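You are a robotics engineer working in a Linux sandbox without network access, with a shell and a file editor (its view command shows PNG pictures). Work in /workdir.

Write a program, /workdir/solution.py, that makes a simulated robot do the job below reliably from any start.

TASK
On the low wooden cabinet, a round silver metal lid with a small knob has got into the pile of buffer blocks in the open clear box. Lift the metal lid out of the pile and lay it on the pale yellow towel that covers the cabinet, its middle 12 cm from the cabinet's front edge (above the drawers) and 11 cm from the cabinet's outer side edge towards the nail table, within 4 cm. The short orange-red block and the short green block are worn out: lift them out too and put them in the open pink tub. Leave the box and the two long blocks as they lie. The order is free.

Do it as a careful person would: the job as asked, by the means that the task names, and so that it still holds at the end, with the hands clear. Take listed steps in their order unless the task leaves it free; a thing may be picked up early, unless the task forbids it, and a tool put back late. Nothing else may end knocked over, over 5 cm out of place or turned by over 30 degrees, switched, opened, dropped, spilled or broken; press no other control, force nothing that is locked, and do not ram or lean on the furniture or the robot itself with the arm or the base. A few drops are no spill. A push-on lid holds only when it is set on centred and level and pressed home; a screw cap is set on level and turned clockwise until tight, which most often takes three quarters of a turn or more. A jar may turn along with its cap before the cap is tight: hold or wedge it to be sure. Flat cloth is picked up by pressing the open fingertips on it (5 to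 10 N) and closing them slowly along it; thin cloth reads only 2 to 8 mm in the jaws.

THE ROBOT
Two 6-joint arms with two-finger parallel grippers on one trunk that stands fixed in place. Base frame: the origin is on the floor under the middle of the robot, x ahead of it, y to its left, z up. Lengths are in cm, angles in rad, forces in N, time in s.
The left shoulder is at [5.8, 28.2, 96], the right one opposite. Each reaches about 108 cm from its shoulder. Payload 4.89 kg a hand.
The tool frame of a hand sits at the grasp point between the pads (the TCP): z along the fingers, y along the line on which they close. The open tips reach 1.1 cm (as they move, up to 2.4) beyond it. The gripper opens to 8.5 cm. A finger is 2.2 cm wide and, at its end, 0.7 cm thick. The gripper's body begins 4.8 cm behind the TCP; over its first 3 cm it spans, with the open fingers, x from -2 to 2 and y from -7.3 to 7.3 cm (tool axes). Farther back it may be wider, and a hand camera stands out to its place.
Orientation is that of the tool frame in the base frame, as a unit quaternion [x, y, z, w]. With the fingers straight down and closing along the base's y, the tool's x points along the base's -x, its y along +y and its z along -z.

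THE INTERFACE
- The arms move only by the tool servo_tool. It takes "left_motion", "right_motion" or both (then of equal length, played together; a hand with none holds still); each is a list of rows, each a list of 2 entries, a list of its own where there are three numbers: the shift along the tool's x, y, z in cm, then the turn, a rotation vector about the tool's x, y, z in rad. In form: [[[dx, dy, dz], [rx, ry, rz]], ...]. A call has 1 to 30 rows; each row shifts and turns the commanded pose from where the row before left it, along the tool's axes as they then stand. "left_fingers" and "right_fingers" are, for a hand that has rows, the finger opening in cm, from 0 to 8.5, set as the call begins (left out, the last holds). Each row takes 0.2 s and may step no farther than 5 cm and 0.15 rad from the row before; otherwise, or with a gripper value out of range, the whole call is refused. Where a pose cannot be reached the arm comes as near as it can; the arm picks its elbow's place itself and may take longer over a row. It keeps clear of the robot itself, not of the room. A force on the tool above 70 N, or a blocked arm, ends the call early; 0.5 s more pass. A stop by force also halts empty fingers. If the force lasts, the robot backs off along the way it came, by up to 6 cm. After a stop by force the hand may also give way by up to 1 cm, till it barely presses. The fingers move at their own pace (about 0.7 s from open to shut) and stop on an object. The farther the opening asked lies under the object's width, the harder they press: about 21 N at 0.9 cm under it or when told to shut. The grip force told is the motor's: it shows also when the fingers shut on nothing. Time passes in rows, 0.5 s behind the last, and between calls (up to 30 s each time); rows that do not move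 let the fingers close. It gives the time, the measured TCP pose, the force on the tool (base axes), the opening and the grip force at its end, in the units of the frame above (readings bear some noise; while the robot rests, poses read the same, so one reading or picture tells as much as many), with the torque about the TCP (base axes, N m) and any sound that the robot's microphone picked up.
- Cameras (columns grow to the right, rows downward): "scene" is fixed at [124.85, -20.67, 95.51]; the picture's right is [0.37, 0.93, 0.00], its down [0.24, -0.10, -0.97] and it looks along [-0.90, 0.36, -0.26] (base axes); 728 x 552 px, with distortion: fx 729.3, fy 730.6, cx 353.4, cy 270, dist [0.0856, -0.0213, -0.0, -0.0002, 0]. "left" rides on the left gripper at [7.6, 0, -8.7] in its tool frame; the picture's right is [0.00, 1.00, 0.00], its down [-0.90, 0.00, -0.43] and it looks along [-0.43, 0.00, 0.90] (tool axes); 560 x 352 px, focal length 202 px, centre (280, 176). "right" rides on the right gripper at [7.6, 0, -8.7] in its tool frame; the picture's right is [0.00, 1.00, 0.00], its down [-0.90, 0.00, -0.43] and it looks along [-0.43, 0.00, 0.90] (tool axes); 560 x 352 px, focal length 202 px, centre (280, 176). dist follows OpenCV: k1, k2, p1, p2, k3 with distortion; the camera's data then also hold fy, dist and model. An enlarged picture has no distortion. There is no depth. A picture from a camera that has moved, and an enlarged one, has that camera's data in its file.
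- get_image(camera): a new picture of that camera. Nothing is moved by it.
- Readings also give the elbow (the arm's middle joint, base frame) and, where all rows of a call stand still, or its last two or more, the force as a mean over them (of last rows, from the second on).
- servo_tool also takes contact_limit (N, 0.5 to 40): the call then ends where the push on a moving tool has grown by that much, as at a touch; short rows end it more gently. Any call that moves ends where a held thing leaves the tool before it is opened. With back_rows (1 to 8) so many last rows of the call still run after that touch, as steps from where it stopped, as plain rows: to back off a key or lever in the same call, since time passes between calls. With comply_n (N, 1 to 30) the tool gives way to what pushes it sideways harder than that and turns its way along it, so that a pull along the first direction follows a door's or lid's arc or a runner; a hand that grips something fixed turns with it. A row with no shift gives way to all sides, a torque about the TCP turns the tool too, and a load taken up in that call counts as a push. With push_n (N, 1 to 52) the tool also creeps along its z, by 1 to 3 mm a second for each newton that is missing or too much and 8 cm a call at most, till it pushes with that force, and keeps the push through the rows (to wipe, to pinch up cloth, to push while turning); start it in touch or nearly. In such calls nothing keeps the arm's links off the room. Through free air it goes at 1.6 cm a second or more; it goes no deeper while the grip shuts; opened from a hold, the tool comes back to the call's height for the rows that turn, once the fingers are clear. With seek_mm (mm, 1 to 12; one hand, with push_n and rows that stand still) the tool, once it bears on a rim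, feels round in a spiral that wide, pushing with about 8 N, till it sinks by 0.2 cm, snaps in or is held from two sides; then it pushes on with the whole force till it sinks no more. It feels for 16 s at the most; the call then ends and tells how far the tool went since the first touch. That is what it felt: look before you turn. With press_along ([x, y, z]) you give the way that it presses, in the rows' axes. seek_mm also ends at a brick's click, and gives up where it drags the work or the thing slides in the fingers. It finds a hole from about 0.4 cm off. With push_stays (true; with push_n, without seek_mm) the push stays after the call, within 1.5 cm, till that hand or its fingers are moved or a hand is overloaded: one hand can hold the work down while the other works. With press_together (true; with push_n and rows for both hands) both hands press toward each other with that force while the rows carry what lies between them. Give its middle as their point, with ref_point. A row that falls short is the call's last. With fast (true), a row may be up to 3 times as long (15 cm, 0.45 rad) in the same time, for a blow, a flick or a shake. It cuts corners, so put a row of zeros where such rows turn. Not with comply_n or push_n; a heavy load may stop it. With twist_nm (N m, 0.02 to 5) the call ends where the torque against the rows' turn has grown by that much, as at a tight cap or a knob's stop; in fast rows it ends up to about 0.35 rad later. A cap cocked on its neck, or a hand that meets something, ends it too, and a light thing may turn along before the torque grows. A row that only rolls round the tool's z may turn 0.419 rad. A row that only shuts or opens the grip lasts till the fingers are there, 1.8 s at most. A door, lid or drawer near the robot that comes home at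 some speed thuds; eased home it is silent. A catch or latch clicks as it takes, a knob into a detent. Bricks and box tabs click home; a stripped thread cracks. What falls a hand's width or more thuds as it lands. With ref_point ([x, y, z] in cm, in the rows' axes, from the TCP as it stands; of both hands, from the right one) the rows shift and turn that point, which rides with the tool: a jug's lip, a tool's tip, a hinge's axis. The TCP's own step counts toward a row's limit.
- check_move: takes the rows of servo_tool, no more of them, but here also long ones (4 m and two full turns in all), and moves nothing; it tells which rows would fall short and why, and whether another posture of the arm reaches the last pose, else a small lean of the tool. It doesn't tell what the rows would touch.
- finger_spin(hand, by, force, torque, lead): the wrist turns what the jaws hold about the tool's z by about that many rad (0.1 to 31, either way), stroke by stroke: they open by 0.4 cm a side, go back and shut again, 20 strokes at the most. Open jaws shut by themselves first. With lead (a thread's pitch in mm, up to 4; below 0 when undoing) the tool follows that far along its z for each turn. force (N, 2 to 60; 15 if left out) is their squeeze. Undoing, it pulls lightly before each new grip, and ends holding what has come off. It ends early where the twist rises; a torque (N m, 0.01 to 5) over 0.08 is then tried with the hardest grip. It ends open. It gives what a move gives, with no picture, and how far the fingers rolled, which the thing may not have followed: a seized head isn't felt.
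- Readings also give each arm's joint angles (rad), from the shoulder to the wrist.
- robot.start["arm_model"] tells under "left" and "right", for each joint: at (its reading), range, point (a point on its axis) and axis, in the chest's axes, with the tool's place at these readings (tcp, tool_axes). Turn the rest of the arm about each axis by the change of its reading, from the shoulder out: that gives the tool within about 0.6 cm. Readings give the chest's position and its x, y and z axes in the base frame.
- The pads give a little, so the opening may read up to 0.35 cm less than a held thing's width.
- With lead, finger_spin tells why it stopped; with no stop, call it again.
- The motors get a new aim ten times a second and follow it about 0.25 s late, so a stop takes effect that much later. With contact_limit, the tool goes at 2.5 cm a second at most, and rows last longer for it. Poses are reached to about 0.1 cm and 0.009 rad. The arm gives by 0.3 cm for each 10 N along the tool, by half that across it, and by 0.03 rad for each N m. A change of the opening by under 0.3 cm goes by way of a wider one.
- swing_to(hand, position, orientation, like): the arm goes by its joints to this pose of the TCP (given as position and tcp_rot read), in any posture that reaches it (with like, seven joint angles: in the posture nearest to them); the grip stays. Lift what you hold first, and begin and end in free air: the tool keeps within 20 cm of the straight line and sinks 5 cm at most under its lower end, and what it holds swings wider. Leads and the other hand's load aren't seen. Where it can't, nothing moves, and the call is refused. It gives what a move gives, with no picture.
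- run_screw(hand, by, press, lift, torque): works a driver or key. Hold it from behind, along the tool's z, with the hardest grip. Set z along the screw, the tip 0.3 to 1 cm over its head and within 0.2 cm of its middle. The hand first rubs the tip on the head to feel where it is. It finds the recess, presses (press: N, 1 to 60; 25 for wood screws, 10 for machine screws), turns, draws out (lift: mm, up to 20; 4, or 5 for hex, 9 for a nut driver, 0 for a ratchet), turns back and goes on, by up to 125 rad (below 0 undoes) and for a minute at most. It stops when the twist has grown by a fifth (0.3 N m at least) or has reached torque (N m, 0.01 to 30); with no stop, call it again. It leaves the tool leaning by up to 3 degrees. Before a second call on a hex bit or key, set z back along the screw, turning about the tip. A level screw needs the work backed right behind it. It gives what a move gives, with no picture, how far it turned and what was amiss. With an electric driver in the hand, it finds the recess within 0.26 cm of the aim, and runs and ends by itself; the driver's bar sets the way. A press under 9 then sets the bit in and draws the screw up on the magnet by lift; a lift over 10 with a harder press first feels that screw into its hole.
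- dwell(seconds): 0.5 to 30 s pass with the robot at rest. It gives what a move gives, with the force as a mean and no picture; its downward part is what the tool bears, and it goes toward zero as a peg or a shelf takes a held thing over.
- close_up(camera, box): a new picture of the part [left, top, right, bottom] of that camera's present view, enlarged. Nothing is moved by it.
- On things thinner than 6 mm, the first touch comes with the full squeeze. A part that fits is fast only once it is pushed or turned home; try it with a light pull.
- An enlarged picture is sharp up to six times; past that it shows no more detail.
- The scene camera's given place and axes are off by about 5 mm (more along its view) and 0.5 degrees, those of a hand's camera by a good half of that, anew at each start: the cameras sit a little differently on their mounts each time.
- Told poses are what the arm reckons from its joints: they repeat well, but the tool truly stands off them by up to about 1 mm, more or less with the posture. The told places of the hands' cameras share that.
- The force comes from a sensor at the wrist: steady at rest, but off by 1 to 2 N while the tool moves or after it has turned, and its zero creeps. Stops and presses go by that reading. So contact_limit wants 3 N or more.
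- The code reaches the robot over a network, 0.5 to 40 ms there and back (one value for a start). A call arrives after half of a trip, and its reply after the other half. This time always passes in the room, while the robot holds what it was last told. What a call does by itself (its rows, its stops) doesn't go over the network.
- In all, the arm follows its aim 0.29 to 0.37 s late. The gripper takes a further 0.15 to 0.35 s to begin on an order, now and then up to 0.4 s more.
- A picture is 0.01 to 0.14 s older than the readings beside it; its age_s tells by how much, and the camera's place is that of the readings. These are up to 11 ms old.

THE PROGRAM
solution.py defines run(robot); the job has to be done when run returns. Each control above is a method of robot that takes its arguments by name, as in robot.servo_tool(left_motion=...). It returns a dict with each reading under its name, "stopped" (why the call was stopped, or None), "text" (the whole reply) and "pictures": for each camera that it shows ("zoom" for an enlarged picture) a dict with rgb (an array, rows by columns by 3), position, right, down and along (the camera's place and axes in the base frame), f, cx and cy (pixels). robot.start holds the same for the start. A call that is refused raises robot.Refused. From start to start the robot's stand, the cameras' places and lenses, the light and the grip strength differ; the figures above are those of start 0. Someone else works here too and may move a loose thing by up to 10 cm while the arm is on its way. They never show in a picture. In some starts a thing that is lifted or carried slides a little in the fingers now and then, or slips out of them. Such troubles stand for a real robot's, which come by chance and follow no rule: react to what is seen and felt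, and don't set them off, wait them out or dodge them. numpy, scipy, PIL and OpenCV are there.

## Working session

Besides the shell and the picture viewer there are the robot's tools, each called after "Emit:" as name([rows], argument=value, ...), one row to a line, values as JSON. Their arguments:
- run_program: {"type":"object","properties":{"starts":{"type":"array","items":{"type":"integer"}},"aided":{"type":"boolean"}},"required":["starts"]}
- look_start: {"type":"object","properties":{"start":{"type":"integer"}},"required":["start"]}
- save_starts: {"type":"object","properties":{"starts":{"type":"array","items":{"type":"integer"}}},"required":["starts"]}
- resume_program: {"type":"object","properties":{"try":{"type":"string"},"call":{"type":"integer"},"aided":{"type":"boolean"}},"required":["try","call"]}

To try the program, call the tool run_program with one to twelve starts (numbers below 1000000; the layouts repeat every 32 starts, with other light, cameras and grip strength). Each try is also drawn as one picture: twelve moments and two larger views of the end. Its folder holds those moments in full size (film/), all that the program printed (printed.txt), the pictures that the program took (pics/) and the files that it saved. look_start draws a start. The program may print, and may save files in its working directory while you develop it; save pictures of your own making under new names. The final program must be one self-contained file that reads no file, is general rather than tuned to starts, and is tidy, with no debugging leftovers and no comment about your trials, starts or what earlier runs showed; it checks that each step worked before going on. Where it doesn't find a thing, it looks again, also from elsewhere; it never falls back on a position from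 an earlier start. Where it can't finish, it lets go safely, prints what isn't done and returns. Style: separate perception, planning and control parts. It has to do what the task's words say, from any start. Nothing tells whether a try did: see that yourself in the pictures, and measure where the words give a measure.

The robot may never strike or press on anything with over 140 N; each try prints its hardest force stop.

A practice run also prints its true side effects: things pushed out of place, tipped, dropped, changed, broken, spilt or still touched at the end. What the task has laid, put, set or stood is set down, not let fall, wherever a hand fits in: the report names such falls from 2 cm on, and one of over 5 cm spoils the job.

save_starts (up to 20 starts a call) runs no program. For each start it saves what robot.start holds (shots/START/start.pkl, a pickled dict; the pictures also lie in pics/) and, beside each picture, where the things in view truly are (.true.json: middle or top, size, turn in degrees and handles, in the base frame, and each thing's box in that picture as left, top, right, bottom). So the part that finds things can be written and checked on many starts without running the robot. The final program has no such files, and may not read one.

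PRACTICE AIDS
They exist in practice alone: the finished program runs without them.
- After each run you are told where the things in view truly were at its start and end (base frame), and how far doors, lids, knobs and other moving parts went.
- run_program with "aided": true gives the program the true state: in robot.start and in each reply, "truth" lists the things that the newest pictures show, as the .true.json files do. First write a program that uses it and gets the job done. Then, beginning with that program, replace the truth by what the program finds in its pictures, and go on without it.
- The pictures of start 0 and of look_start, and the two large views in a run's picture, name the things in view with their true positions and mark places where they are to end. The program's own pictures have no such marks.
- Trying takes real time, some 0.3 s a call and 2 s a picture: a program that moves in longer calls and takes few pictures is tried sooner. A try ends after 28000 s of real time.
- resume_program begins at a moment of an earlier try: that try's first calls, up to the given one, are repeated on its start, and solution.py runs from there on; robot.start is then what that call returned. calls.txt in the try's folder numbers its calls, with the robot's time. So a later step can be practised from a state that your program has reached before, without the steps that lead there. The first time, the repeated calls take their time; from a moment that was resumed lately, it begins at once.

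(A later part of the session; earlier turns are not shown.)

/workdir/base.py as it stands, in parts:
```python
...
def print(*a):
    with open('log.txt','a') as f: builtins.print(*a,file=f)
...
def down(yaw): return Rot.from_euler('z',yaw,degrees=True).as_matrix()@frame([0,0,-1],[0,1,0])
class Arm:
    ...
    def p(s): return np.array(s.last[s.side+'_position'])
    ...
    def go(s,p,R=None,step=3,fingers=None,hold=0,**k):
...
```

Emit:
run_program(starts=[1,2,3,4,5,6,7,8,11,12,13,15], aided=true)

```text
start 1: the program ran to its end; ended at 70 s after 57 calls; force stops 0; side effects: none; picture: runs/005_start1/film.png
truly, at the start (base frame, cm): plug middle [65.2, 13.5, 66.0], turned 1.0 degrees; cream cabinet towel middle [64.2, -3.4, 59.8], its own corners [[47.7, -25.2, 59.8], [77.7, -25.5, 60.1], [79.3, 16.7, 59.8], [49.4, 17.3, 59.8]], 100% lying open; green buffer block middle [55.2, 13.3, 63.3], turned 0.0 degrees; pink tub middle [56.2, -3.1, 62.1], turned 0.0 degrees; orange buffer block middle [55.2, 9.2, 62.7], turned 0.0 degrees; first chair outer armrest middle [58.5, 43.8, 68.0], turned to -0.0 degrees (shut 0.0, open 100.0); grey buffer block middle [62.0, 12.7, 61.7], turned 1.0 degrees; clear tool box middle [60.0, 11.0, 63.3], turned 0.0 degrees; yellow buffer block middle [62.0, 9.6, 61.7], turned 0.0 degrees
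truly, at the end (base frame, cm): plug middle [60.0, -16.9, 61.4], turned 31.0 degrees; cream cabinet towel middle [64.1, -3.4, 59.8], its own corners [[47.6, -25.2, 59.8], [77.6, -25.5, 60.1], [79.3, 16.7, 59.8], [49.4, 17.3, 59.8]], 100% lying open; green buffer block middle [56.2, -0.9, 63.2], turned 0.0 degrees; pink tub middle [56.3, -3.2, 62.1], turned 0.0 degrees; orange buffer block middle [56.3, -5.5, 62.7], turned 0.0 degrees; yellow buffer block middle [62.0, 9.6, 61.7], turned 0.0 degrees; clear tool box middle [60.0, 11.0, 63.3], turned 0.0 degrees; grey buffer block middle [61.9, 12.6, 61.7], turned 2.0 degrees; first chair outer armrest middle [58.5, 43.8, 68.0], turned to -0.0 degrees (shut 0.0, open 100.0)
truly, parts that move: first chair outer armrest turns from 0 (shut) to 100 (open) degrees: -0 at the start, -0 to -0 on the way, -0 at the end; first cabinet top drawer slides from 0 (shut) to 260 (open) mm: 0 at the start, 0 to 0 on the way, 0 at the end

start 2: the program ran to its end; ended at 71 s after 57 calls; force stops 0; side effects: none; picture: runs/005_start2/film.png
truly, at the start (base frame, cm): plug middle [70.2, 18.5, 66.0], turned 1.0 degrees; cream cabinet towel middle [69.2, 1.6, 59.8], its own corners [[52.7, -20.2, 59.8], [82.7, -20.5, 60.1], [84.3, 21.7, 59.8], [54.4, 22.3, 59.8]], 100% lying open; green buffer block middle [60.2, 18.3, 63.3], turned 0.0 degrees; pink tub middle [61.2, 1.9, 62.1], turned 0.0 degrees; orange buffer block middle [60.2, 14.2, 62.7], turned 0.0 degrees; first chair outer armrest middle [63.5, 48.8, 68.0], turned to -0.0 degrees (shut 0.0, open 100.0); grey buffer block middle [67.0, 17.7, 61.7], turned 1.0 degrees; clear tool box middle [65.0, 16.0, 63.3], turned 0.0 degrees; yellow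 buffer block middle [67.0, 14.6, 61.7], turned 0.0 degrees
truly, at the end (base frame, cm): plug middle [65.1, -11.8, 61.4], turned 30.0 degrees; cream cabinet towel middle [68.6, 1.4, 59.8], its own corners [[51.4, -19.9, 59.8], [81.4, -20.5, 60.1], [84.4, 21.2, 59.8], [54.5, 22.3, 59.8]], 100% lying open; green buffer block middle [61.0, 3.9, 63.2], turned 0.0 degrees; pink tub middle [61.1, 1.7, 62.1], turned -1.0 degrees; orange buffer block middle [61.1, -0.5, 62.7], turned 0.0 degrees; yellow buffer block middle [67.0, 14.5, 61.7], turned -1.0 degrees; clear tool box middle [65.0, 15.9, 63.3], turned 0.0 degrees; grey buffer block middle [66.9, 17.5, 61.7], turned 1.0 degrees; first chair outer armrest middle [63.5, 48.8, 68.0], turned to -0.0 degrees (shut 0.0, open 100.0); first cabinet top drawer middle [66.1, 1.3, 49.8], slid to 0.0 (shut 0.0, open 26.0)
truly, parts that move: first chair outer armrest turns from 0 (shut) to 100 (open) degrees: -0 at the start, -0 to -0 on the way, -0 at the end; first cabinet top drawer slides from 0 (shut) to 260 (open) mm: 0 at the start, 0 to 0 on the way, 0 at the end; first cabinet second drawer slides from 0 (shut) to 260 (open) mm: 0 at the start, 0 to 0 on the way, 0 at the end; first cabinet third drawer slides from 0 (shut) to 260 (open) mm: 0 at the start, 0 to 0 on the way, 0 at the end

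start 3: the program ran to its end; ended at 71 s after 57 calls; force stops 0; side effects: none; picture: runs/005_start3/film.png
truly, at the start (base frame, cm): plug middle [65.2, 18.5, 66.0], turned 1.0 degrees; cream cabinet towel middle [64.2, 1.6, 59.8], its own corners [[47.7, -20.2, 59.8], [77.7, -20.5, 60.1], [79.3, 21.7, 59.8], [49.4, 22.3, 59.8]], 100% lying open; green buffer block middle [55.2, 18.3, 63.3], turned 0.0 degrees; pink tub middle [56.2, 1.9, 62.1], turned 0.0 degrees; orange buffer block middle [55.2, 14.2, 62.7], turned 0.0 degrees; first chair outer armrest middle [58.5, 48.8, 68.0], turned to -0.0 degrees (shut 0.0, open 100.0); grey buffer block middle [62.0, 17.7, 61.7], turned 1.0 degrees; clear tool box middle [60.0, 16.0, 63.3], turned 0.0 degrees; yellow buffer block middle [62.0, 14.6, 61.7], turned 0.0 degrees
truly, at the end (base frame, cm): plug middle [60.0, -11.9, 61.4], turned 46.0 degrees; cream cabinet towel middle [64.0, 1.5, 59.8], its own corners [[47.3, -20.1, 59.9], [77.4, -20.5, 60.1], [79.3, 21.6, 59.8], [49.4, 22.3, 59.8]], 100% lying open; green buffer block middle [56.2, 3.9, 63.2], turned 0.0 degrees; pink tub middle [56.2, 1.7, 62.1], turned -1.0 degrees; orange buffer block middle [56.2, -0.5, 62.7], turned 0.0 degrees; yellow buffer block middle [62.0, 14.5, 61.7], turned 0.0 degrees; clear tool box middle [60.0, 15.9, 63.3], turned 0.0 degrees; grey buffer block middle [61.9, 17.6, 61.7], turned 1.0 degrees; first chair outer armrest middle [58.5, 48.8, 68.0], turned to -0.0 degrees (shut 0.0, open 100.0); first cabinet top drawer middle [61.1, 1.3, 49.8], slid to 0.0 (shut 0.0, open 26.0)
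truly, parts that move: first chair outer armrest turns from 0 (shut) to 100 (open) degrees: -0 at the start, -0 to -0 on the way, -0 at the end; first cabinet top drawer slides from 0 (shut) to 260 (open) mm: 0 at the start, 0 to 0 on the way, 0 at the end

start 4: the program ran to its end; ended at 71 s after 57 calls; force stops 0; side effects: none; picture: runs/005_start4/film.png
truly, at the start (base frame, cm): plug middle [75.2, 18.5, 66.0], turned 1.0 degrees; cream cabinet towel middle [74.2, 1.6, 59.8], its own corners [[57.7, -20.2, 59.8], [87.7, -20.5, 60.1], [89.3, 21.7, 59.8], [59.4, 22.3, 59.8]], 100% lying open; green buffer block middle [65.2, 18.3, 63.3], turned 0.0 degrees; pink tub middle [66.2, 1.9, 62.1], turned 0.0 degrees; orange buffer block middle [65.2, 14.2, 62.7], turned 0.0 degrees; first chair outer armrest middle [68.5, 48.8, 68.0], turned to -0.0 degrees (shut 0.0, open 100.0); grey buffer block middle [72.0, 17.7, 61.7], turned 1.0 degrees; clear tool box middle [70.0, 16.0, 63.3], turned 0.0 degrees; yellow buffer block middle [72.0, 14.6, 61.7], turned 0.0 degrees
truly, at the end (base frame, cm): plug middle [70.1, -11.8, 61.4], turned 31.0 degrees; cream cabinet towel middle [73.5, 1.1, 59.8], its own corners [[56.2, -20.1, 59.8], [86.3, -20.5, 60.2], [89.4, 20.8, 59.8], [59.5, 22.1, 59.8]], 100% lying open; green buffer block middle [65.9, 3.7, 63.2], turned 0.0 degrees; pink tub middle [65.9, 1.5, 62.1], turned -2.0 degrees; orange buffer block middle [66.0, -0.7, 62.7], turned 0.0 degrees; yellow buffer block middle [72.0, 14.2, 61.7], turned -1.0 degrees; clear tool box middle [70.0, 15.6, 63.3], turned -1.0 degrees; grey buffer block middle [71.9, 17.2, 61.7], turned 1.0 degrees; first cabinet top drawer middle [71.1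, 1.3, 49.8], slid to 0.0 (shut 0.0, open 26.0); first chair outer armrest middle [68.5, 48.8, 68.0], turned to -0.0 degrees (shut 0.0, open 100.0)
truly, parts that move: first chair outer armrest turns from 0 (shut) to 100 (open) degrees: -0 at the start, -0 to -0 on the way, -0 at the end; first cabinet top drawer slides from 0 (shut) to 260 (open) mm: 0 at the start, 0 to 0 on the way, 0 at the end; first cabinet second drawer slides from 0 (shut) to 260 (open) mm: 0 at the start, 0 to 0 on the way, 0 at the end; first cabinet third drawer slides from 0 (shut) to 260 (open) mm: 0 at the start, 0 to 0 on the way, 0 at the end

start 5: the program ran to its end; ended at 71 s after 57 calls; force stops 0; side effects: none; picture: runs/005_start5/film.png
truly, at the start (base frame, cm): plug middle [75.2, 13.5, 66.0], turned 1.0 degrees; cream cabinet towel middle [74.2, -3.4, 59.8], its own corners [[57.7, -25.2, 59.8], [87.7, -25.5, 60.1], [89.3, 16.7, 59.8], [59.4, 17.3, 59.8]], 100% lying open; green buffer block middle [65.2, 13.3, 63.3], turned 0.0 degrees; pink tub middle [66.2, -3.1, 62.1], turned 0.0 degrees; orange buffer block middle [65.2, 9.2, 62.7], turned 0.0 degrees; first chair outer armrest middle [68.5, 43.8, 68.0], turned to -0.0 degrees (shut 0.0, open 100.0); clear tool box middle [70.0, 11.0, 63.3], turned 0.0 degrees; grey buffer block middle [72.0, 12.7, 61.7], turned 1.0 degrees; yellow buffer block middle [72.0, 9.6, 61.7], turned 0.0 degrees
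truly, at the end (base frame, cm): plug middle [70.0, -17.0, 61.4], turned 36.0 degrees; cream cabinet towel middle [74.2, -3.4, 59.8], its own corners [[57.8, -25.2, 59.8], [87.7, -25.5, 60.1], [89.3, 16.7, 59.8], [59.4, 17.3, 59.8]], 100% lying open; green buffer block middle [66.3, -0.9, 63.2], turned 0.0 degrees; pink tub middle [66.3, -3.2, 62.1], turned 0.0 degrees; orange buffer block middle [66.4, -5.4, 62.7], turned 1.0 degrees; yellow buffer block middle [72.0, 9.5, 61.7], turned 0.0 degrees; clear tool box middle [70.0, 10.9, 63.3], turned 0.0 degrees; grey buffer block middle [72.0, 12.6, 61.7], turned 2.0 degrees; first cabinet top drawer middle [71.1, -3.7, 49.8], slid to 0.0 (shut 0.0, open 26.0); first chair outer armrest middle [68.5, 43.8, 68.0], turned to -0.0 degrees (shut 0.0, open 100.0)
truly, parts that move: first chair outer armrest turns from 0 (shut) to 100 (open) degrees: -0 at the start, -0 to -0 on the way, -0 at the end; first cabinet top drawer slides from 0 (shut) to 260 (open) mm: 0 at the start, 0 to 0 on the way, 0 at the end; first cabinet second drawer slides from 0 (shut) to 260 (open) mm: 0 at the start, 0 to 0 on the way, 0 at the end; first cabinet third drawer slides from 0 (shut) to 260 (open) mm: 0 at the start, 0 to 0 on the way, 0 at the end

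start 6: the program ran to its end; ended at 74 s after 57 calls; force stops 0; side effects: none; picture: runs/005_start6/film.png
truly, at the start (base frame, cm): plug middle [70.2, 8.5, 66.0], turned 1.0 degrees; cream cabinet towel middle [69.2, -8.4, 59.8], its own corners [[52.7, -30.2, 59.8], [82.7, -30.5, 60.1], [84.3, 11.7, 59.8], [54.4, 12.3, 59.8]], 100% lying open; green buffer block middle [60.2, 8.3, 63.3], turned 0.0 degrees; pink tub middle [61.2, -8.1, 62.1], turned 0.0 degrees; orange buffer block middle [60.2, 4.2, 62.7], turned 0.0 degrees; first chair outer armrest middle [63.5, 38.8, 68.0], turned to -0.0 degrees (shut 0.0, open 100.0); clear tool box middle [65.0, 6.0, 63.3], turned 0.0 degrees; grey buffer block middle [67.0, 7.7, 61.7], turned 1.0 degrees; yellow buffer block middle [67.0, 4.6, 61.7], turned 0.0 degrees; first cabinet top drawer middle [66.1, -8.7, 49.8], slid to 0.0 (shut 0.0, open 26.0)
truly, at the end (base frame, cm): plug middle [65.0, -21.8, 61.4], turned 32.0 degrees; cream cabinet towel middle [69.2, -8.4, 59.8], its own corners [[52.6, -30.2, 59.8], [82.7, -30.5, 60.1], [84.3, 11.7, 59.8], [54.4, 12.3, 59.8]], 100% lying open; green buffer block middle [61.2, -5.9, 63.2], turned 0.0 degrees; pink tub middle [61.2, -8.1, 62.1], turned 0.0 degrees; orange buffer block middle [61.3, -10.2, 62.7], turned 1.0 degrees; yellow buffer block middle [67.0, 4.6, 61.7], turned 0.0 degrees; clear tool box middle [65.0, 6.0, 63.3], turned 0.0 degrees; grey buffer block middle [67.0, 7.6, 61.7], turned 1.0 degrees; first chair outer armrest middle [63.5, 38.8, 68.0], turned to -0.0 degrees (shut 0.0, open 100.0); first cabinet top drawer middle [66.1, -8.7, 49.8], slid to 0.0 (shut 0.0, open 26.0)
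truly, parts that move: first chair outer armrest turns from 0 (shut) to 100 (open) degrees: -0 at the start, -0 to -0 on the way, -0 at the end; first cabinet top drawer slides from 0 (shut) to 260 (open) mm: 0 at the start, 0 to 0 on the way, 0 at the end; first cabinet second drawer slides from 0 (shut) to 260 (open) mm: 0 at the start, 0 to 0 on the way, 0 at the end; first cabinet third drawer slides from 0 (shut) to 260 (open) mm: 0 at the start, 0 to 0 on the way, 0 at the end

start 7: the program ran to its end; ended at 74 s after 57 calls; force stops 0; side effects: none; picture: runs/005_start7/film.png
truly, at the start (base frame, cm): plug middle [65.2, 8.5, 66.0], turned 1.0 degrees; cream cabinet towel middle [64.2, -8.4, 59.8], its own corners [[47.7, -30.2, 59.8], [77.7, -30.5, 60.1], [79.3, 11.7, 59.8], [49.4, 12.3, 59.8]], 100% lying open; green buffer block middle [55.2, 8.3, 63.3], turned 0.0 degrees; pink tub middle [56.2, -8.1, 62.1], turned 0.0 degrees; orange buffer block middle [55.2, 4.2, 62.7], turned 0.0 degrees; first chair outer armrest middle [58.5, 38.8, 68.0], turned to -0.0 degrees (shut 0.0, open 100.0); grey buffer block middle [62.0, 7.7, 61.7], turned 1.0 degrees; clear tool box middle [60.0, 6.0, 63.3], turned 0.0 degrees; yellow buffer block middle [62.0, 4.6, 61.7], turned 0.0 degrees; first cabinet top drawer middle [61.1, -8.7, 49.8], slid to 0.0 (shut 0.0, open 26.0)
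truly, at the end (base frame, cm): plug middle [59.8, -21.8, 61.4], turned 31.0 degrees; cream cabinet towel middle [64.2, -8.4, 59.8], its own corners [[47.7, -30.2, 59.8], [77.7, -30.5, 60.1], [79.3, 11.7, 59.8], [49.4, 12.3, 59.8]], 100% lying open; green buffer block middle [56.2, -6.0, 63.2], turned 0.0 degrees; pink tub middle [56.3, -8.2, 62.1], turned 0.0 degrees; orange buffer block middle [56.3, -10.4, 62.7], turned 0.0 degrees; yellow buffer block middle [62.0, 4.6, 61.7], turned 0.0 degrees; clear tool box middle [60.0, 6.0, 63.3], turned 0.0 degrees; grey buffer block middle [62.0, 7.6, 61.7], turned 1.0 degrees; first chair outer armrest middle [58.5, 38.8, 68.0], turned to -0.0 degrees (shut 0.0, open 100.0)
truly, parts that move: first chair outer armrest turns from 0 (shut) to 100 (open) degrees: -0 at the start, -0 to -0 on the way, -0 at the end; first cabinet top drawer slides from 0 (shut) to 260 (open) mm: 0 at the start, 0 to 0 on the way, 0 at the end

start 8: the program ran to its end; ended at 72 s after 57 calls; force stops 0; side effects: none; picture: runs/005_start8/film.png
truly, at the start (base frame, cm): plug middle [70.2, 13.5, 66.0], turned 1.0 degrees; cream cabinet towel middle [69.2, -3.4, 59.8], its own corners [[52.7, -25.2, 59.8], [82.7, -25.5, 60.1], [84.3, 16.7, 59.8], [54.4, 17.3, 59.8]], 100% lying open; green buffer block middle [60.2, 13.3, 63.3], turned 0.0 degrees; pink tub middle [61.2, -3.1, 62.1], turned 0.0 degrees; orange buffer block middle [60.2, 9.2, 62.7], turned 0.0 degrees; first chair outer armrest middle [63.5, 43.8, 68.0], turned to -0.0 degrees (shut 0.0, open 100.0); clear tool box middle [65.0, 11.0, 63.3], turned 0.0 degrees; grey buffer block middle [67.0, 12.7, 61.7], turned 1.0 degrees; yellow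 buffer block middle [67.0, 9.6, 61.7], turned 0.0 degrees
truly, at the end (base frame, cm): plug middle [65.1, -17.0, 61.4], turned 31.0 degrees; cream cabinet towel middle [68.8, -3.5, 59.8], its own corners [[51.9, -25.0, 59.8], [81.9, -25.5, 60.1], [84.3, 16.4, 59.8], [54.4, 17.3, 59.8]], 100% lying open; green buffer block middle [61.2, -1.0, 63.2], turned 1.0 degrees; pink tub middle [61.2, -3.3, 62.1], turned -1.0 degrees; orange buffer block middle [61.3, -5.5, 62.7], turned 0.0 degrees; yellow buffer block middle [67.0, 9.5, 61.7], turned 0.0 degrees; clear tool box middle [65.0, 10.9, 63.3], turned 0.0 degrees; grey buffer block middle [66.9, 12.6, 61.7], turned 1.0 degrees; first chair outer armrest middle [63.5, 43.8, 68.0], turned to -0.0 degrees (shut 0.0, open 100.0); first cabinet top drawer middle [66.1, -3.7, 49.8], slid to 0.0 (shut 0.0, open 26.0)
truly, parts that move: first chair outer armrest turns from 0 (shut) to 100 (open) degrees: -0 at the start, -0 to -0 on the way, -0 at the end; first cabinet top drawer slides from 0 (shut) to 260 (open) mm: 0 at the start, 0 to 0 on the way, 0 at the end; first cabinet second drawer slides from 0 (shut) to 260 (open) mm: 0 at the start, 0 to 0 on the way, 0 at the end; first cabinet third drawer slides from 0 (shut) to 260 (open) mm: 0 at the start, 0 to 0 on the way, 0 at the end

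start 11: the program ran to its end; ended at 73 s after 57 calls; force stops 0; side effects: none; picture: runs/005_start11/film.png
truly, at the start (base frame, cm): plug middle [65.2, 18.5, 66.0], turned 1.0 degrees; cream cabinet towel middle [64.2, 1.6, 59.8], its own corners [[47.7, -20.2, 59.8], [77.7, -20.5, 60.1], [79.3, 21.7, 59.8], [49.4, 22.3, 59.8]], 100% lying open; green buffer block middle [55.2, 18.3, 63.3], turned 0.0 degrees; pink tub middle [56.2, 1.9, 62.1], turned 0.0 degrees; orange buffer block middle [55.2, 14.2, 62.7], turned 0.0 degrees; first chair outer armrest middle [58.5, 48.8, 68.0], turned to -0.0 degrees (shut 0.0, open 100.0); grey buffer block middle [62.0, 17.7, 61.7], turned 1.0 degrees; clear tool box middle [60.0, 16.0, 63.3], turned 0.0 degrees; yellow buffer block middle [62.0, 14.6, 61.7], turned 0.0 degrees; first cabinet top drawer middle [61.1, 1.3, 49.8], slid to 0.0 (shut 0.0, open 26.0)
truly, at the end (base frame, cm): plug middle [60.0, -11.9, 61.4], turned 31.0 degrees; cream cabinet towel middle [64.1, 1.6, 59.8], its own corners [[47.6, -20.2, 59.8], [77.7, -20.5, 60.1], [79.3, 21.7, 59.8], [49.4, 22.3, 59.8]], 100% lying open; green buffer block middle [56.2, 4.0, 63.2], turned 0.0 degrees; pink tub middle [56.2, 1.8, 62.1], turned 0.0 degrees; orange buffer block middle [56.2, -0.3, 62.7], turned 0.0 degrees; yellow buffer block middle [62.0, 14.6, 61.7], turned 0.0 degrees; clear tool box middle [60.0, 16.0, 63.3], turned 0.0 degrees; grey buffer block middle [62.0, 17.6, 61.7], turned 1.0 degrees; first chair outer armrest middle [58.5, 48.8, 68.0], turned to -0.0 degrees (shut 0.0, open 100.0); first cabinet top drawer middle [61.1, 1.3, 49.8], slid to 0.0 (shut 0.0, open 26.0)
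truly, parts that move: first chair outer armrest turns from 0 (shut) to 100 (open) degrees: -0 at the start, -0 to -0 on the way, -0 at the end; first cabinet top drawer slides from 0 (shut) to 260 (open) mm: 0 at the start, 0 to 0 on the way, 0 at the end; first cabinet second drawer slides from 0 (shut) to 260 (open) mm: 0 at the start, 0 to 0 on the way, 0 at the end; first cabinet third drawer slides from 0 (shut) to 260 (open) mm: 0 at the start, 0 to 0 on the way, 0 at the end

start 12: the program ran to its end; ended at 70 s after 57 calls; force stops 0; side effects: none; picture: runs/005_start12/film.png
truly, at the start (base frame, cm): plug middle [75.2, 18.5, 66.0], turned 1.0 degrees; cream cabinet towel middle [74.2, 1.6, 59.8], its own corners [[57.7, -20.2, 59.8], [87.7, -20.5, 60.1], [89.3, 21.7, 59.8], [59.4, 22.3, 59.8]], 100% lying open; green buffer block middle [65.2, 18.3, 63.3], turned 0.0 degrees; pink tub middle [66.2, 1.9, 62.1], turned 0.0 degrees; orange buffer block middle [65.2, 14.2, 62.7], turned 0.0 degrees; first chair outer armrest middle [68.5, 48.8, 68.0], turned to -0.0 degrees (shut 0.0, open 100.0); grey buffer block middle [72.0, 17.7, 61.7], turned 1.0 degrees; clear tool box middle [70.0, 16.0, 63.3], turned 0.0 degrees; yellow buffer block middle [72.0, 14.6, 61.7], turned 0.0 degrees; first cabinet top drawer middle [71.1, 1.3, 49.8], slid to 0.0 (shut 0.0, open 26.0)
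truly, at the end (base frame, cm): plug middle [70.0, -12.0, 61.4], turned 33.0 degrees; cream cabinet towel middle [74.2, 1.6, 59.8], its own corners [[57.6, -20.2, 59.8], [87.7, -20.5, 60.1], [89.3, 21.7, 59.8], [59.4, 22.3, 59.8]], 100% lying open; green buffer block middle [66.3, 3.9, 63.2], turned 0.0 degrees; pink tub middle [66.3, 1.7, 62.1], turned 0.0 degrees; orange buffer block middle [66.3, -0.5, 62.7], turned 0.0 degrees; yellow buffer block middle [72.0, 14.6, 61.7], turned 0.0 degrees; clear tool box middle [70.0, 16.0, 63.3], turned 0.0 degrees; grey buffer block middle [72.0, 17.6, 61.7], turned 1.0 degrees; first cabinet top drawer middle [71.1, 1.3, 49.8], slid to 0.0 (shut 0.0, open 26.0); first chair outer armrest middle [68.5, 48.8, 68.0], turned to -0.0 degrees (shut 0.0, open 100.0)
truly, parts that move: first chair outer armrest turns from 0 (shut) to 100 (open) degrees: -0 at the start, -0 to -0 on the way, -0 at the end; first cabinet top drawer slides from 0 (shut) to 260 (open) mm: 0 at the start, 0 to 0 on the way, 0 at the end; first cabinet second drawer slides from 0 (shut) to 260 (open) mm: 0 at the start, 0 to 0 on the way, 0 at the end; first cabinet third drawer slides from 0 (shut) to 260 (open) mm: 0 at the start, 0 to 0 on the way, 0 at the end

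start 13: the program ran to its end; ended at 72 s after 57 calls; force stops 0; side effects: none; picture: runs/005_start13/film.png
truly, at the start (base frame, cm): plug middle [75.2, 13.5, 66.0], turned 1.0 degrees; cream cabinet towel middle [74.2, -3.4, 59.8], its own corners [[57.7, -25.2, 59.8], [87.7, -25.5, 60.1], [89.3, 16.7, 59.8], [59.4, 17.3, 59.8]], 100% lying open; green buffer block middle [65.2, 13.3, 63.3], turned 0.0 degrees; pink tub middle [66.2, -3.1, 62.1], turned 0.0 degrees; orange buffer block middle [65.2, 9.2, 62.7], turned 0.0 degrees; first chair outer armrest middle [68.5, 43.8, 68.0], turned to -0.0 degrees (shut 0.0, open 100.0); clear tool box middle [70.0, 11.0, 63.3], turned 0.0 degrees; grey buffer block middle [72.0, 12.7, 61.7], turned 1.0 degrees; yellow buffer block middle [72.0, 9.6, 61.7], turned 0.0 degrees
truly, at the end (base frame, cm): plug middle [69.9, -16.9, 61.4], turned 33.0 degrees; cream cabinet towel middle [74.0, -3.6, 59.8], its own corners [[57.3, -25.2, 59.9], [87.4, -25.5, 60.1], [89.3, 16.5, 59.8], [59.5, 17.2, 59.8]], 100% lying open; green buffer block middle [66.2, -1.2, 63.2], turned -1.0 degrees; pink tub middle [66.3, -3.3, 62.1], turned -1.0 degrees; orange buffer block middle [66.4, -5.5, 62.7], turned 0.0 degrees; yellow buffer block middle [72.0, 9.5, 61.7], turned 0.0 degrees; clear tool box middle [70.0, 10.9, 63.3], turned 0.0 degrees; grey buffer block middle [71.8, 12.5, 61.7], turned 1.0 degrees; first cabinet top drawer middle [71.1, -3.7, 49.8], slid to 0.0 (shut 0.0, open 26.0); first chair outer armrest middle [68.5, 43.8, 68.0], turned to -0.0 degrees (shut 0.0, open 100.0)
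truly, parts that move: first chair outer armrest turns from 0 (shut) to 100 (open) degrees: -0 at the start, -0 to -0 on the way, -0 at the end; first cabinet top drawer slides from 0 (shut) to 260 (open) mm: 0 at the start, 0 to 0 on the way, 0 at the end; first cabinet second drawer slides from 0 (shut) to 260 (open) mm: 0 at the start, 0 to 0 on the way, 0 at the end; first cabinet third drawer slides from 0 (shut) to 260 (open) mm: 0 at the start, 0 to 0 on the way, 0 at the end

start 15: the program ran to its end; ended at 72 s after 57 calls; force stops 0; side effects: none; picture: runs/005_start15/film.png
truly, at the start (base frame, cm): plug middle [65.2, 8.5, 66.0], turned 1.0 degrees; cream cabinet towel middle [64.2, -8.4, 59.8], its own corners [[47.7, -30.2, 59.8], [77.7, -30.5, 60.1], [79.3, 11.7, 59.8], [49.4, 12.3, 59.8]], 100% lying open; green buffer block middle [55.2, 8.3, 63.3], turned 0.0 degrees; pink tub middle [56.2, -8.1, 62.1], turned 0.0 degrees; orange buffer block middle [55.2, 4.2, 62.7], turned 0.0 degrees; first chair outer armrest middle [58.5, 38.8, 68.0], turned to -0.0 degrees (shut 0.0, open 100.0); grey buffer block middle [62.0, 7.7, 61.7], turned 1.0 degrees; clear tool box middle [60.0, 6.0, 63.3], turned 0.0 degrees; yellow buffer block middle [62.0, 4.6, 61.7], turned 0.0 degrees
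truly, at the end (base frame, cm): plug middle [60.0, -21.7, 61.4], turned 32.0 degrees; cream cabinet towel middle [64.1, -8.5, 59.8], its own corners [[47.5, -30.2, 59.9], [77.6, -30.5, 60.1], [79.3, 11.7, 59.8], [49.4, 12.3, 59.8]], 100% lying open; green buffer block middle [56.3, -6.0, 63.2], turned 0.0 degrees; pink tub middle [56.3, -8.3, 62.1], turned 0.0 degrees; orange buffer block middle [56.3, -10.5, 62.7], turned 0.0 degrees; yellow buffer block middle [62.0, 4.5, 61.7], turned 0.0 degrees; clear tool box middle [60.0, 5.9, 63.3], turned 0.0 degrees; grey buffer block middle [62.0, 7.6, 61.7], turned 1.0 degrees; first chair outer armrest middle [58.5, 38.8, 68.0], turned to -0.0 degrees (shut 0.0, open 100.0); first cabinet top drawer middle [61.1, -8.7, 49.8], slid to 0.0 (shut 0.0, open 26.0)
truly, parts that move: first chair outer armrest turns from 0 (shut) to 100 (open) degrees: -0 at the start, -0 to -0 on the way, -0 at the end; first cabinet top drawer slides from 0 (shut) to 260 (open) mm: 0 at the start, 0 to 0 on the way, 0 at the end
```

```bash
cd /workdir; for s in 3 5 ; do echo == $s; grep MOVED runs/005_start$s/log.txt; done; for d in runs/005_*; do echo $d $(grep "stopped in" $d/log.txt | sed -E 's/.*-> (\[[^]]*\]).*tool got (\[[^]]*\] [0-9.]+ [0-9.]+).*/\1 \2/') $(grep -c -i -E "sound|thud|slip|left the" $d/log.txt); done; sed -n 8,20p runs/005_start4/log.txt | cut -c1-400
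```

```text
== 3
   MOVED plug [65.2, 18.5, 66.0] [65.3, 16.6, 72.3] 1.0 1
   MOVED plug [65.3, 16.6, 72.3] [60.0, -11.8, 63.2] 41.0 1
   MOVED plug [60.0, -11.8, 63.2] [60.1, -11.9, 61.3] 41.0 1
   MOVED orange buffer block [55.2, 14.2, 62.7] [55.1, 14.1, 71.3] 0.0 0
   MOVED orange buffer block [55.1, 14.1, 71.3] [56.2, -0.4, 71.2] 0.0 0
   MOVED orange buffer block [56.2, -0.4, 71.2] [56.2, -0.3, 62.7] 0.0 0
   MOVED green buffer block [55.1, 18.2, 63.3] [55.1, 18.2, 71.7] 0.0 0
   MOVED green buffer block [55.1, 18.2, 71.7] [56.3, 4.0, 71.8] 0.0 0
   MOVED green buffer block [56.3, 4.0, 71.8] [56.2, 3.9, 63.2] 0.0 0
== 5
   MOVED plug [75.3, 13.6, 66.0] [75.3, 11.6, 72.3] 1.0 1
   MOVED plug [75.3, 11.6, 72.3] [70.0, -16.9, 63.2] 35.0 0
   MOVED plug [70.0, -16.9, 63.2] [70.0, -17.0, 61.3] 35.0 0
   MOVED orange buffer block [65.2, 9.1, 62.7] [65.3, 9.1, 71.3] 0.0 0
   MOVED orange buffer block [65.3, 9.1, 71.3] [66.3, -5.3, 70.9] 0.0 0
   MOVED orange buffer block [66.3, -5.3, 70.9] [66.3, -5.3, 62.7] 0.0 0
   MOVED green buffer block [65.3, 13.2, 63.3] [65.3, 13.2, 71.7] -1.0 0
   MOVED green buffer block [65.3, 13.2, 71.7] [66.3, -0.9, 71.7] 0.0 0
   MOVED green buffer block [66.3, -0.9, 71.7] [66.3, -0.9, 63.2] 0.0 0
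runs/005_start1 [ 60.1 -16.96 63.58] [1.3, 0.7, 2.0] 2.07 24.2 [56.24 -5.3 65.52] [-0.2, 0.3, 2.2] 2.41 23.8 [56.29 -0.84 66.54] [-0.4, -0.2, 2.7] 2.01 23.7 0
runs/005_start11 [ 60.05 -11.99 63.64] [1.0, 0.6, 2.2] 2.08 33.9 [56.2 -0.3 65.5] [-0.9, -0.3, 2.4] 2.41 33.8 [56.2 4.08 66.58] [0.3, -0.6, 1.9] 2.0 34.0 0
runs/005_start12 [ 70.03 -11.94 63.66] [0.6, 1.5, 1.5] 2.08 25.9 [66.19 -0.3 65.51] [-0.4, -0.1, 1.5] 2.4 25.2 [66.25 4.08 66.56] [0.2, -0.3, 2.2] 2.0 25.8 0
runs/005_start13 [ 70.04 -17.01 63.61] [1.1, 1.2, 1.5] 2.07 38.5 [66.28 -5.48 65.55] [0.0, 0.5, 1.5] 2.41 38.7 [66.24 -1.12 66.52] [0.0, -0.5, 1.9] 1.99 38.4 0
runs/005_start15 [ 60.07 -21.89 63.64] [1.1, 3.4, 0.9] 2.09 30.4 [ 56.22 -10.38 65.47] [-0.5, -0.9, 1.2] 2.39 30.9 [56.3 -6.03 66.57] [-1.5, -0.9, 2.5] 2.0 30.6 0
runs/005_start2 [ 65.09 -11.92 63.55] [1.4, 0.8, 1.9] 2.08 34.5 [61.07 -0.5 65.45] [-0.2, 0.1, 1.5] 2.4 34.4 [61.05 3.91 66.56] [0.1, -0.5, 1.4] 2.0 34.3 0
runs/005_start3 [ 60.12 -12. 63.64] [0.5, 1.1, -0.2] 2.04 33.0 [56.22 -0.4 65.54] [0.0, -0.3, 1.8] 2.41 32.5 [56.22 4.02 66.59] [-0.5, -0.4, 1.9] 1.99 32.5 0
runs/005_start4 [ 70.08 -11.88 63.56] [0.9, 1.1, 1.9] 2.08 35.0 [65.92 -0.7 65.48] [0.7, 0.0, 1.5] 2.4 34.7 [66. 3.66 66.62] [-0.7, -0.2, 2.4] 2.0 34.8 0
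runs/005_start5 [ 69.96 -17.01 63.64] [-0.9, -1.3, 1.3] 2.07 21.7 [66.26 -5.24 65.85] [0.0, -0.6, 1.6] 2.39 21.3 [66.27 -0.91 66.74] [0.8, -0.4, 2.5] 2.0 21.1 0
runs/005_start6 [ 65.07 -21.97 63.59] [1.2, 1.1, 2.2] 2.09 40.2 [ 61.22 -10.25 65.54] [-0.4, -0.4, 2.1] 2.39 39.5 [61.23 -6. 66.59] [0.0, -0.4, 2.0] 2.0 40.1 0
runs/005_start7 [ 60.01 -21.94 63.58] [-1.4, 0.3, 2.5] 2.08 36.7 [ 56.22 -10.3 65.5 ] [-0.2, -0.2, 1.7] 2.4 37.1 [56.25 -5.87 66.59] [-0.7, -0.5, 1.5] 2.0 37.0 0
runs/005_start8 [ 65. -17. 63.58] [1.7, 0.7, 1.6] 2.08 31.2 [61.16 -5.45 65.54] [-0.1, 0.1, 1.5] 2.4 31.8 [61.19 -1.02 66.66] [0.1, -0.6, 1.9] 2.0 32.2 0
go [75.14 17.17 67.77] -> [75.13 17.16 67.77] rot err 0.004 None [-1.2, -0.1, 1.1] 2.08 34.9 17.7 []
go [75.13 16.56 71.57] -> [75.2  16.54 71.55] rot err 0.0015 None [-0.1, 0.8, -1.1] 2.08 34.6 19.1 []
go [75.2  16.54 74.55] -> [75.18 16.58 74.61] rot err 0.0085 None [0.0, -0.6, -0.7] 2.08 35.1 20.7 []
   MOVED plug [75.2, 18.6, 66.0] [75.2, 16.6, 72.4] 1.0 1
go [ 70.   -12.    74.61] -> [ 69.92 -11.99  74.59] rot err 0.0075 None [0.9, -0.6, -0.4] 2.08 34.9 23.4 []
go [ 70.  -12.   65.5] -> [ 69.91 -12.01  65.56] rot err 0.0066 None [1.0, -0.7, 0.4] 2.08 35.0 24.8 []
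   MOVED plug [75.2, 16.6, 72.4] [69.9, -12.0, 63.3] 31.0 1
go [ 70.  -12.   62.5] -> [ 70.08 -11.88  63.56] rot err 0.0044 stopped in row 11 (right hand): the force on the tool changed by as much as was asked; the commanded pose now lies on the row's line, as far along as the tool got [0.9, 1.1, 1.9] 2.08 35.0 27.6 ["stopped in row 11 (right hand): the force on the tool changed by as much as was asked; the commanded pose now lies on the row's line, as far
   MOVED plug [69.9, -12.0, 63.3] [70.1, -11.8, 61.3] 31.0 1
   MOVED cream cabinet towel [74.2, 1.6, 59.8] [73.6, 1.2, 59.8] None None
   MOVED pink tub [66.2, 1.9, 62.1] [66.0, 1.5, 62.1] -2.0 0
   MOVED orange buffer block [65.2, 14.2, 62.7] [65.2, 13.9, 62.7] 0.0 0
   MOVED yellow buffer block [72.0, 14.6, 61.7] [72.0, 14.3, 61.7] -1.0 0
```

```bash
cd /workdir; python3 - <<'E'
import pickle
for s in (4,2,8):
    print(s)
    for sh in pickle.load(open(f'runs/005_start{s}/shots.pkl','rb'))[7:13]:
        T=sh['truth']; print(' ',sh['name'],T['cream cabinet towel']['own_corners'][0],T['plug']['centre'],T['plug']['yaw'],T['plug']['foot_top_z'])
E
sed -n 15,26p runs/005_start4/log.txt | grep go | cut -c1-130; sed -n 12,26p runs/005_start2/log.txt | grep go | cut -c1-130
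```

```text
4
  lidup [57.7, -20.2, 59.8] [75.2, 16.6, 72.4] 1.0 [70.9, 73.8]
  lidlow [57.7, -20.2, 59.8] [69.9, -12.0, 63.3] 31.0 [61.9, 64.7]
  lidset [56.5, -20.1, 59.8] [70.1, -11.8, 61.3] 31.0 [59.9, 62.7]
  b1 [56.2, -20.1, 59.8] [70.1, -11.8, 61.4] 31.0 [60.0, 62.7]
  b2 [56.2, -20.1, 59.8] [70.1, -11.8, 61.4] 31.0 [60.0, 62.7]
  bgrip [56.2, -20.1, 59.8] [70.1, -11.8, 61.4] 31.0 [60.0, 62.7]
2
  lidup [52.7, -20.2, 59.8] [70.2, 16.7, 72.4] 1.0 [71.0, 73.8]
  lidlow [52.7, -20.2, 59.8] [65.0, -11.9, 63.3] 31.0 [61.9, 64.7]
  lidset [51.6, -20.0, 59.8] [65.1, -11.9, 61.3] 31.0 [59.9, 62.7]
  b1 [51.4, -19.9, 59.8] [65.1, -11.8, 61.4] 30.0 [60.0, 62.7]
  b2 [51.4, -19.9, 59.8] [65.1, -11.8, 61.4] 30.0 [60.0, 62.7]
  bgrip [51.4, -19.9, 59.8] [65.1, -11.8, 61.4] 30.0 [60.0, 62.7]
8
  lidup [52.7, -25.2, 59.8] [70.2, 11.6, 72.3] 1.0 [71.0, 73.7]
  lidlow [52.7, -25.2, 59.8] [65.0, -17.0, 63.2] 31.0 [61.8, 64.6]
  lidset [51.9, -25.0, 59.9] [65.0, -17.0, 61.3] 31.0 [59.9, 62.7]
  b1 [51.9, -25.0, 59.8] [65.1, -17.0, 61.4] 31.0 [60.0, 62.7]
  b2 [51.9, -25.0, 59.8] [65.1, -17.0, 61.4] 31.0 [60.0, 62.7]
  bgrip [51.9, -25.0, 59.8] [65.1, -17.0, 61.4] 31.0 [60.0, 62.7]
go [ 70.  -12.   62.5] -> [ 70.08 -11.88  63.56] rot err 0.0044 stopped in row 11 (right hand): the force on the tool changed by a
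go [ 70.08 -11.88  63.56] -> [ 70.06 -11.97  63.48] rot err 0.0 None [0.1, -0.3, 0.7] 4.52 0.1 29.6 []
go [ 70.06 -11.97  75.48] -> [ 70.02 -11.94  75.53] rot err 0.002 None [-0.4, 0.3, -1.0] 4.52 0.0 31.0 []
go [65.2  8.9 76. ] -> [65.16  8.93 76.  ] rot err 0.0065 None [-1.0, 0.2, -1.6] 4.52 0.0 33.5 []
go [65.2 13.9 70. ] -> [65.19 13.86 70.03] rot err 0.004 None [-1.1, -0.3, -0.8] 4.52 0.1 34.9 []
go [ 65.   -12.    74.57] -> [ 64.87 -12.05  74.54] rot err 0.0034 None [0.1, -1.2, -2.4] 2.08 34.9 24.0 []
go [ 65.  -12.   65.5] -> [ 64.99 -11.95  65.48] rot err 0.0034 None [0.3, -0.9, -2.2] 2.08 34.6 25.4 []
go [ 65.  -12.   62.5] -> [ 65.09 -11.92  63.55] rot err 0.0053 stopped in row 11 (right hand): the force on the tool changed by a
go [ 65.09 -11.92  63.55] -> [ 65.05 -11.94  63.53] rot err 0.0 None [0.1, 0.0, -0.2] 4.51 0.0 30.2 []
go [ 65.05 -11.94  75.53] -> [ 65.03 -11.94  75.55] rot err 0.0085 None [0.5, -0.3, -0.4] 4.51 0.1 31.6 []
go [60.2  9.1 76. ] -> [60.2   9.11 75.9 ] rot err 0.0035 None [-1.2, 0.8, 0.9] 4.51 0.0 34.1 []
go [60.2 14.1 70. ] -> [60.21 14.09 70.03] rot err 0.0035 None [-1.3, 0.6, 0.8] 4.51 0.2 35.5 []
go [60.2  14.1  65.55] -> [60.18 14.09 65.57] rot err 0.0035 None [0.8, 0.8, -0.2] 4.51 0.1 38.0 []
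go [60.18 14.09 65.57] -> [60.2  14.06 65.48] rot err 0.0077 None [0.3, 0.6, -0.4] 2.4 34.5 40.0 []
go [60.2  14.06 73.98] -> [60.17 14.05 73.99] rot err 0.0 None [0.5, 0.5, -0.4] 2.4 34.7 41.6 []
go [61.   -0.5  73.99] -> [60.96 -0.47 74.04] rot err 0.0 None [0.1, 0.4, -0.3] 2.4 34.9 43.3 []
```

```bash
cd /workdir; cat > collect_tail.py <<'E'
def run(robot):
    T={}
    def upd(r):
        for t in r['truth']: T[t['name']]=t
    upd(robot.start)
    L=Arm(robot,'left'); A=Arm(robot,'right')
    shots=[]
    def shot(name,box=None,cam='right'):
        r=robot.get_image(camera=cam) if box is None else robot.close_up(camera=cam,box=box)
        upd(r); shots.append(dict(name=name,pic=list(r['pictures'].values())[0],truth=dict(T),p=A.p,R=A.R,w=A.last['right_grip_width']))
    def zoom(name,c,rad):
        M=A.R@np.array([[0,-.902,-.432],[1,0,0],[0,-.432,.902]]); q=(np.array(c)-A.p-A.R@[7.6,0,-8.7])@M
        u=q[:2]/q[2]*201.7+[280,176]; h=min(176,rad/q[2]*201.7); w=h*560/352
        u=np.clip(u,[w,h],[560-w,352-h])
        shot(name,[int(u[0]-w),int(u[1]-h),int(u[0]+w),int(u[1]+h)])
    C=lambda n: np.array(T[n]['centre'])
    Z=np.array([0,0,1.])
    L.go([L.p[0],L.p[1],100]); L.go([45,45,102])
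    t=C('cream cabinet towel')
    A.go([55,-12,98],down(0),hold=2); shot('high')
    for dx,dy in ((1,-22),(1,-4),(-3,14)):
        A.go(t+[dx,dy,29],down(0),hold=2); shot('wide'); zoom('survey',t+[-2,0,0],20)
    for nm in ('plug','orange buffer block'):
        for d in ((-11,-6,12),(-1,-6,13),(6,-12,12)):
            A.go(np.array([*C(nm)[:2],65])+d,down(-90),hold=2); zoom('close '+nm,C(nm),6.5); shot('ba',[112,0,448,211])
    g=t+[4,-8,0]
    for yaw,tl in ((-110,(0,0)),(-90,(35,0)),(0,(35,0)),(0,(0,-35)),(0,(-25,0)),(0,(0,25)),(70,(0,0)),(0,(0,0))):
        R=Rot.from_rotvec(np.radians([*tl,0])).as_matrix()@down(yaw)
        A.go(g-R[:,2]*17-R[:,0]*3,R,hold=2); shot('ba',[112,0,448,211])
    A.go(t+[2,-8,11],down(0),hold=2); shot('fingers',[140,176,420,352]); shot('fingersfull')
    for w in (4,0):
        A.go(t+[2,-8,11],down(0),fingers=w,hold=5); shot('fingers%d'%w,[210,180,350,268]); shot('fingersfull%d'%w)
    for rows in ([[[0,0,-5],[0,0,0]]],[[[-60,30,-5],[0,0,0]]],[[[0,0,-5],[0,0,0]],[[0,0,0],[0,0,3.0]]]):
        r=robot.check_move(right_motion=rows); r.pop('truth',None); print(r)
    pickle.dump(shots,open('shots.pkl','wb'))
E
cat base.py collect_tail.py > solution.py
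```

```text
(no output)
```

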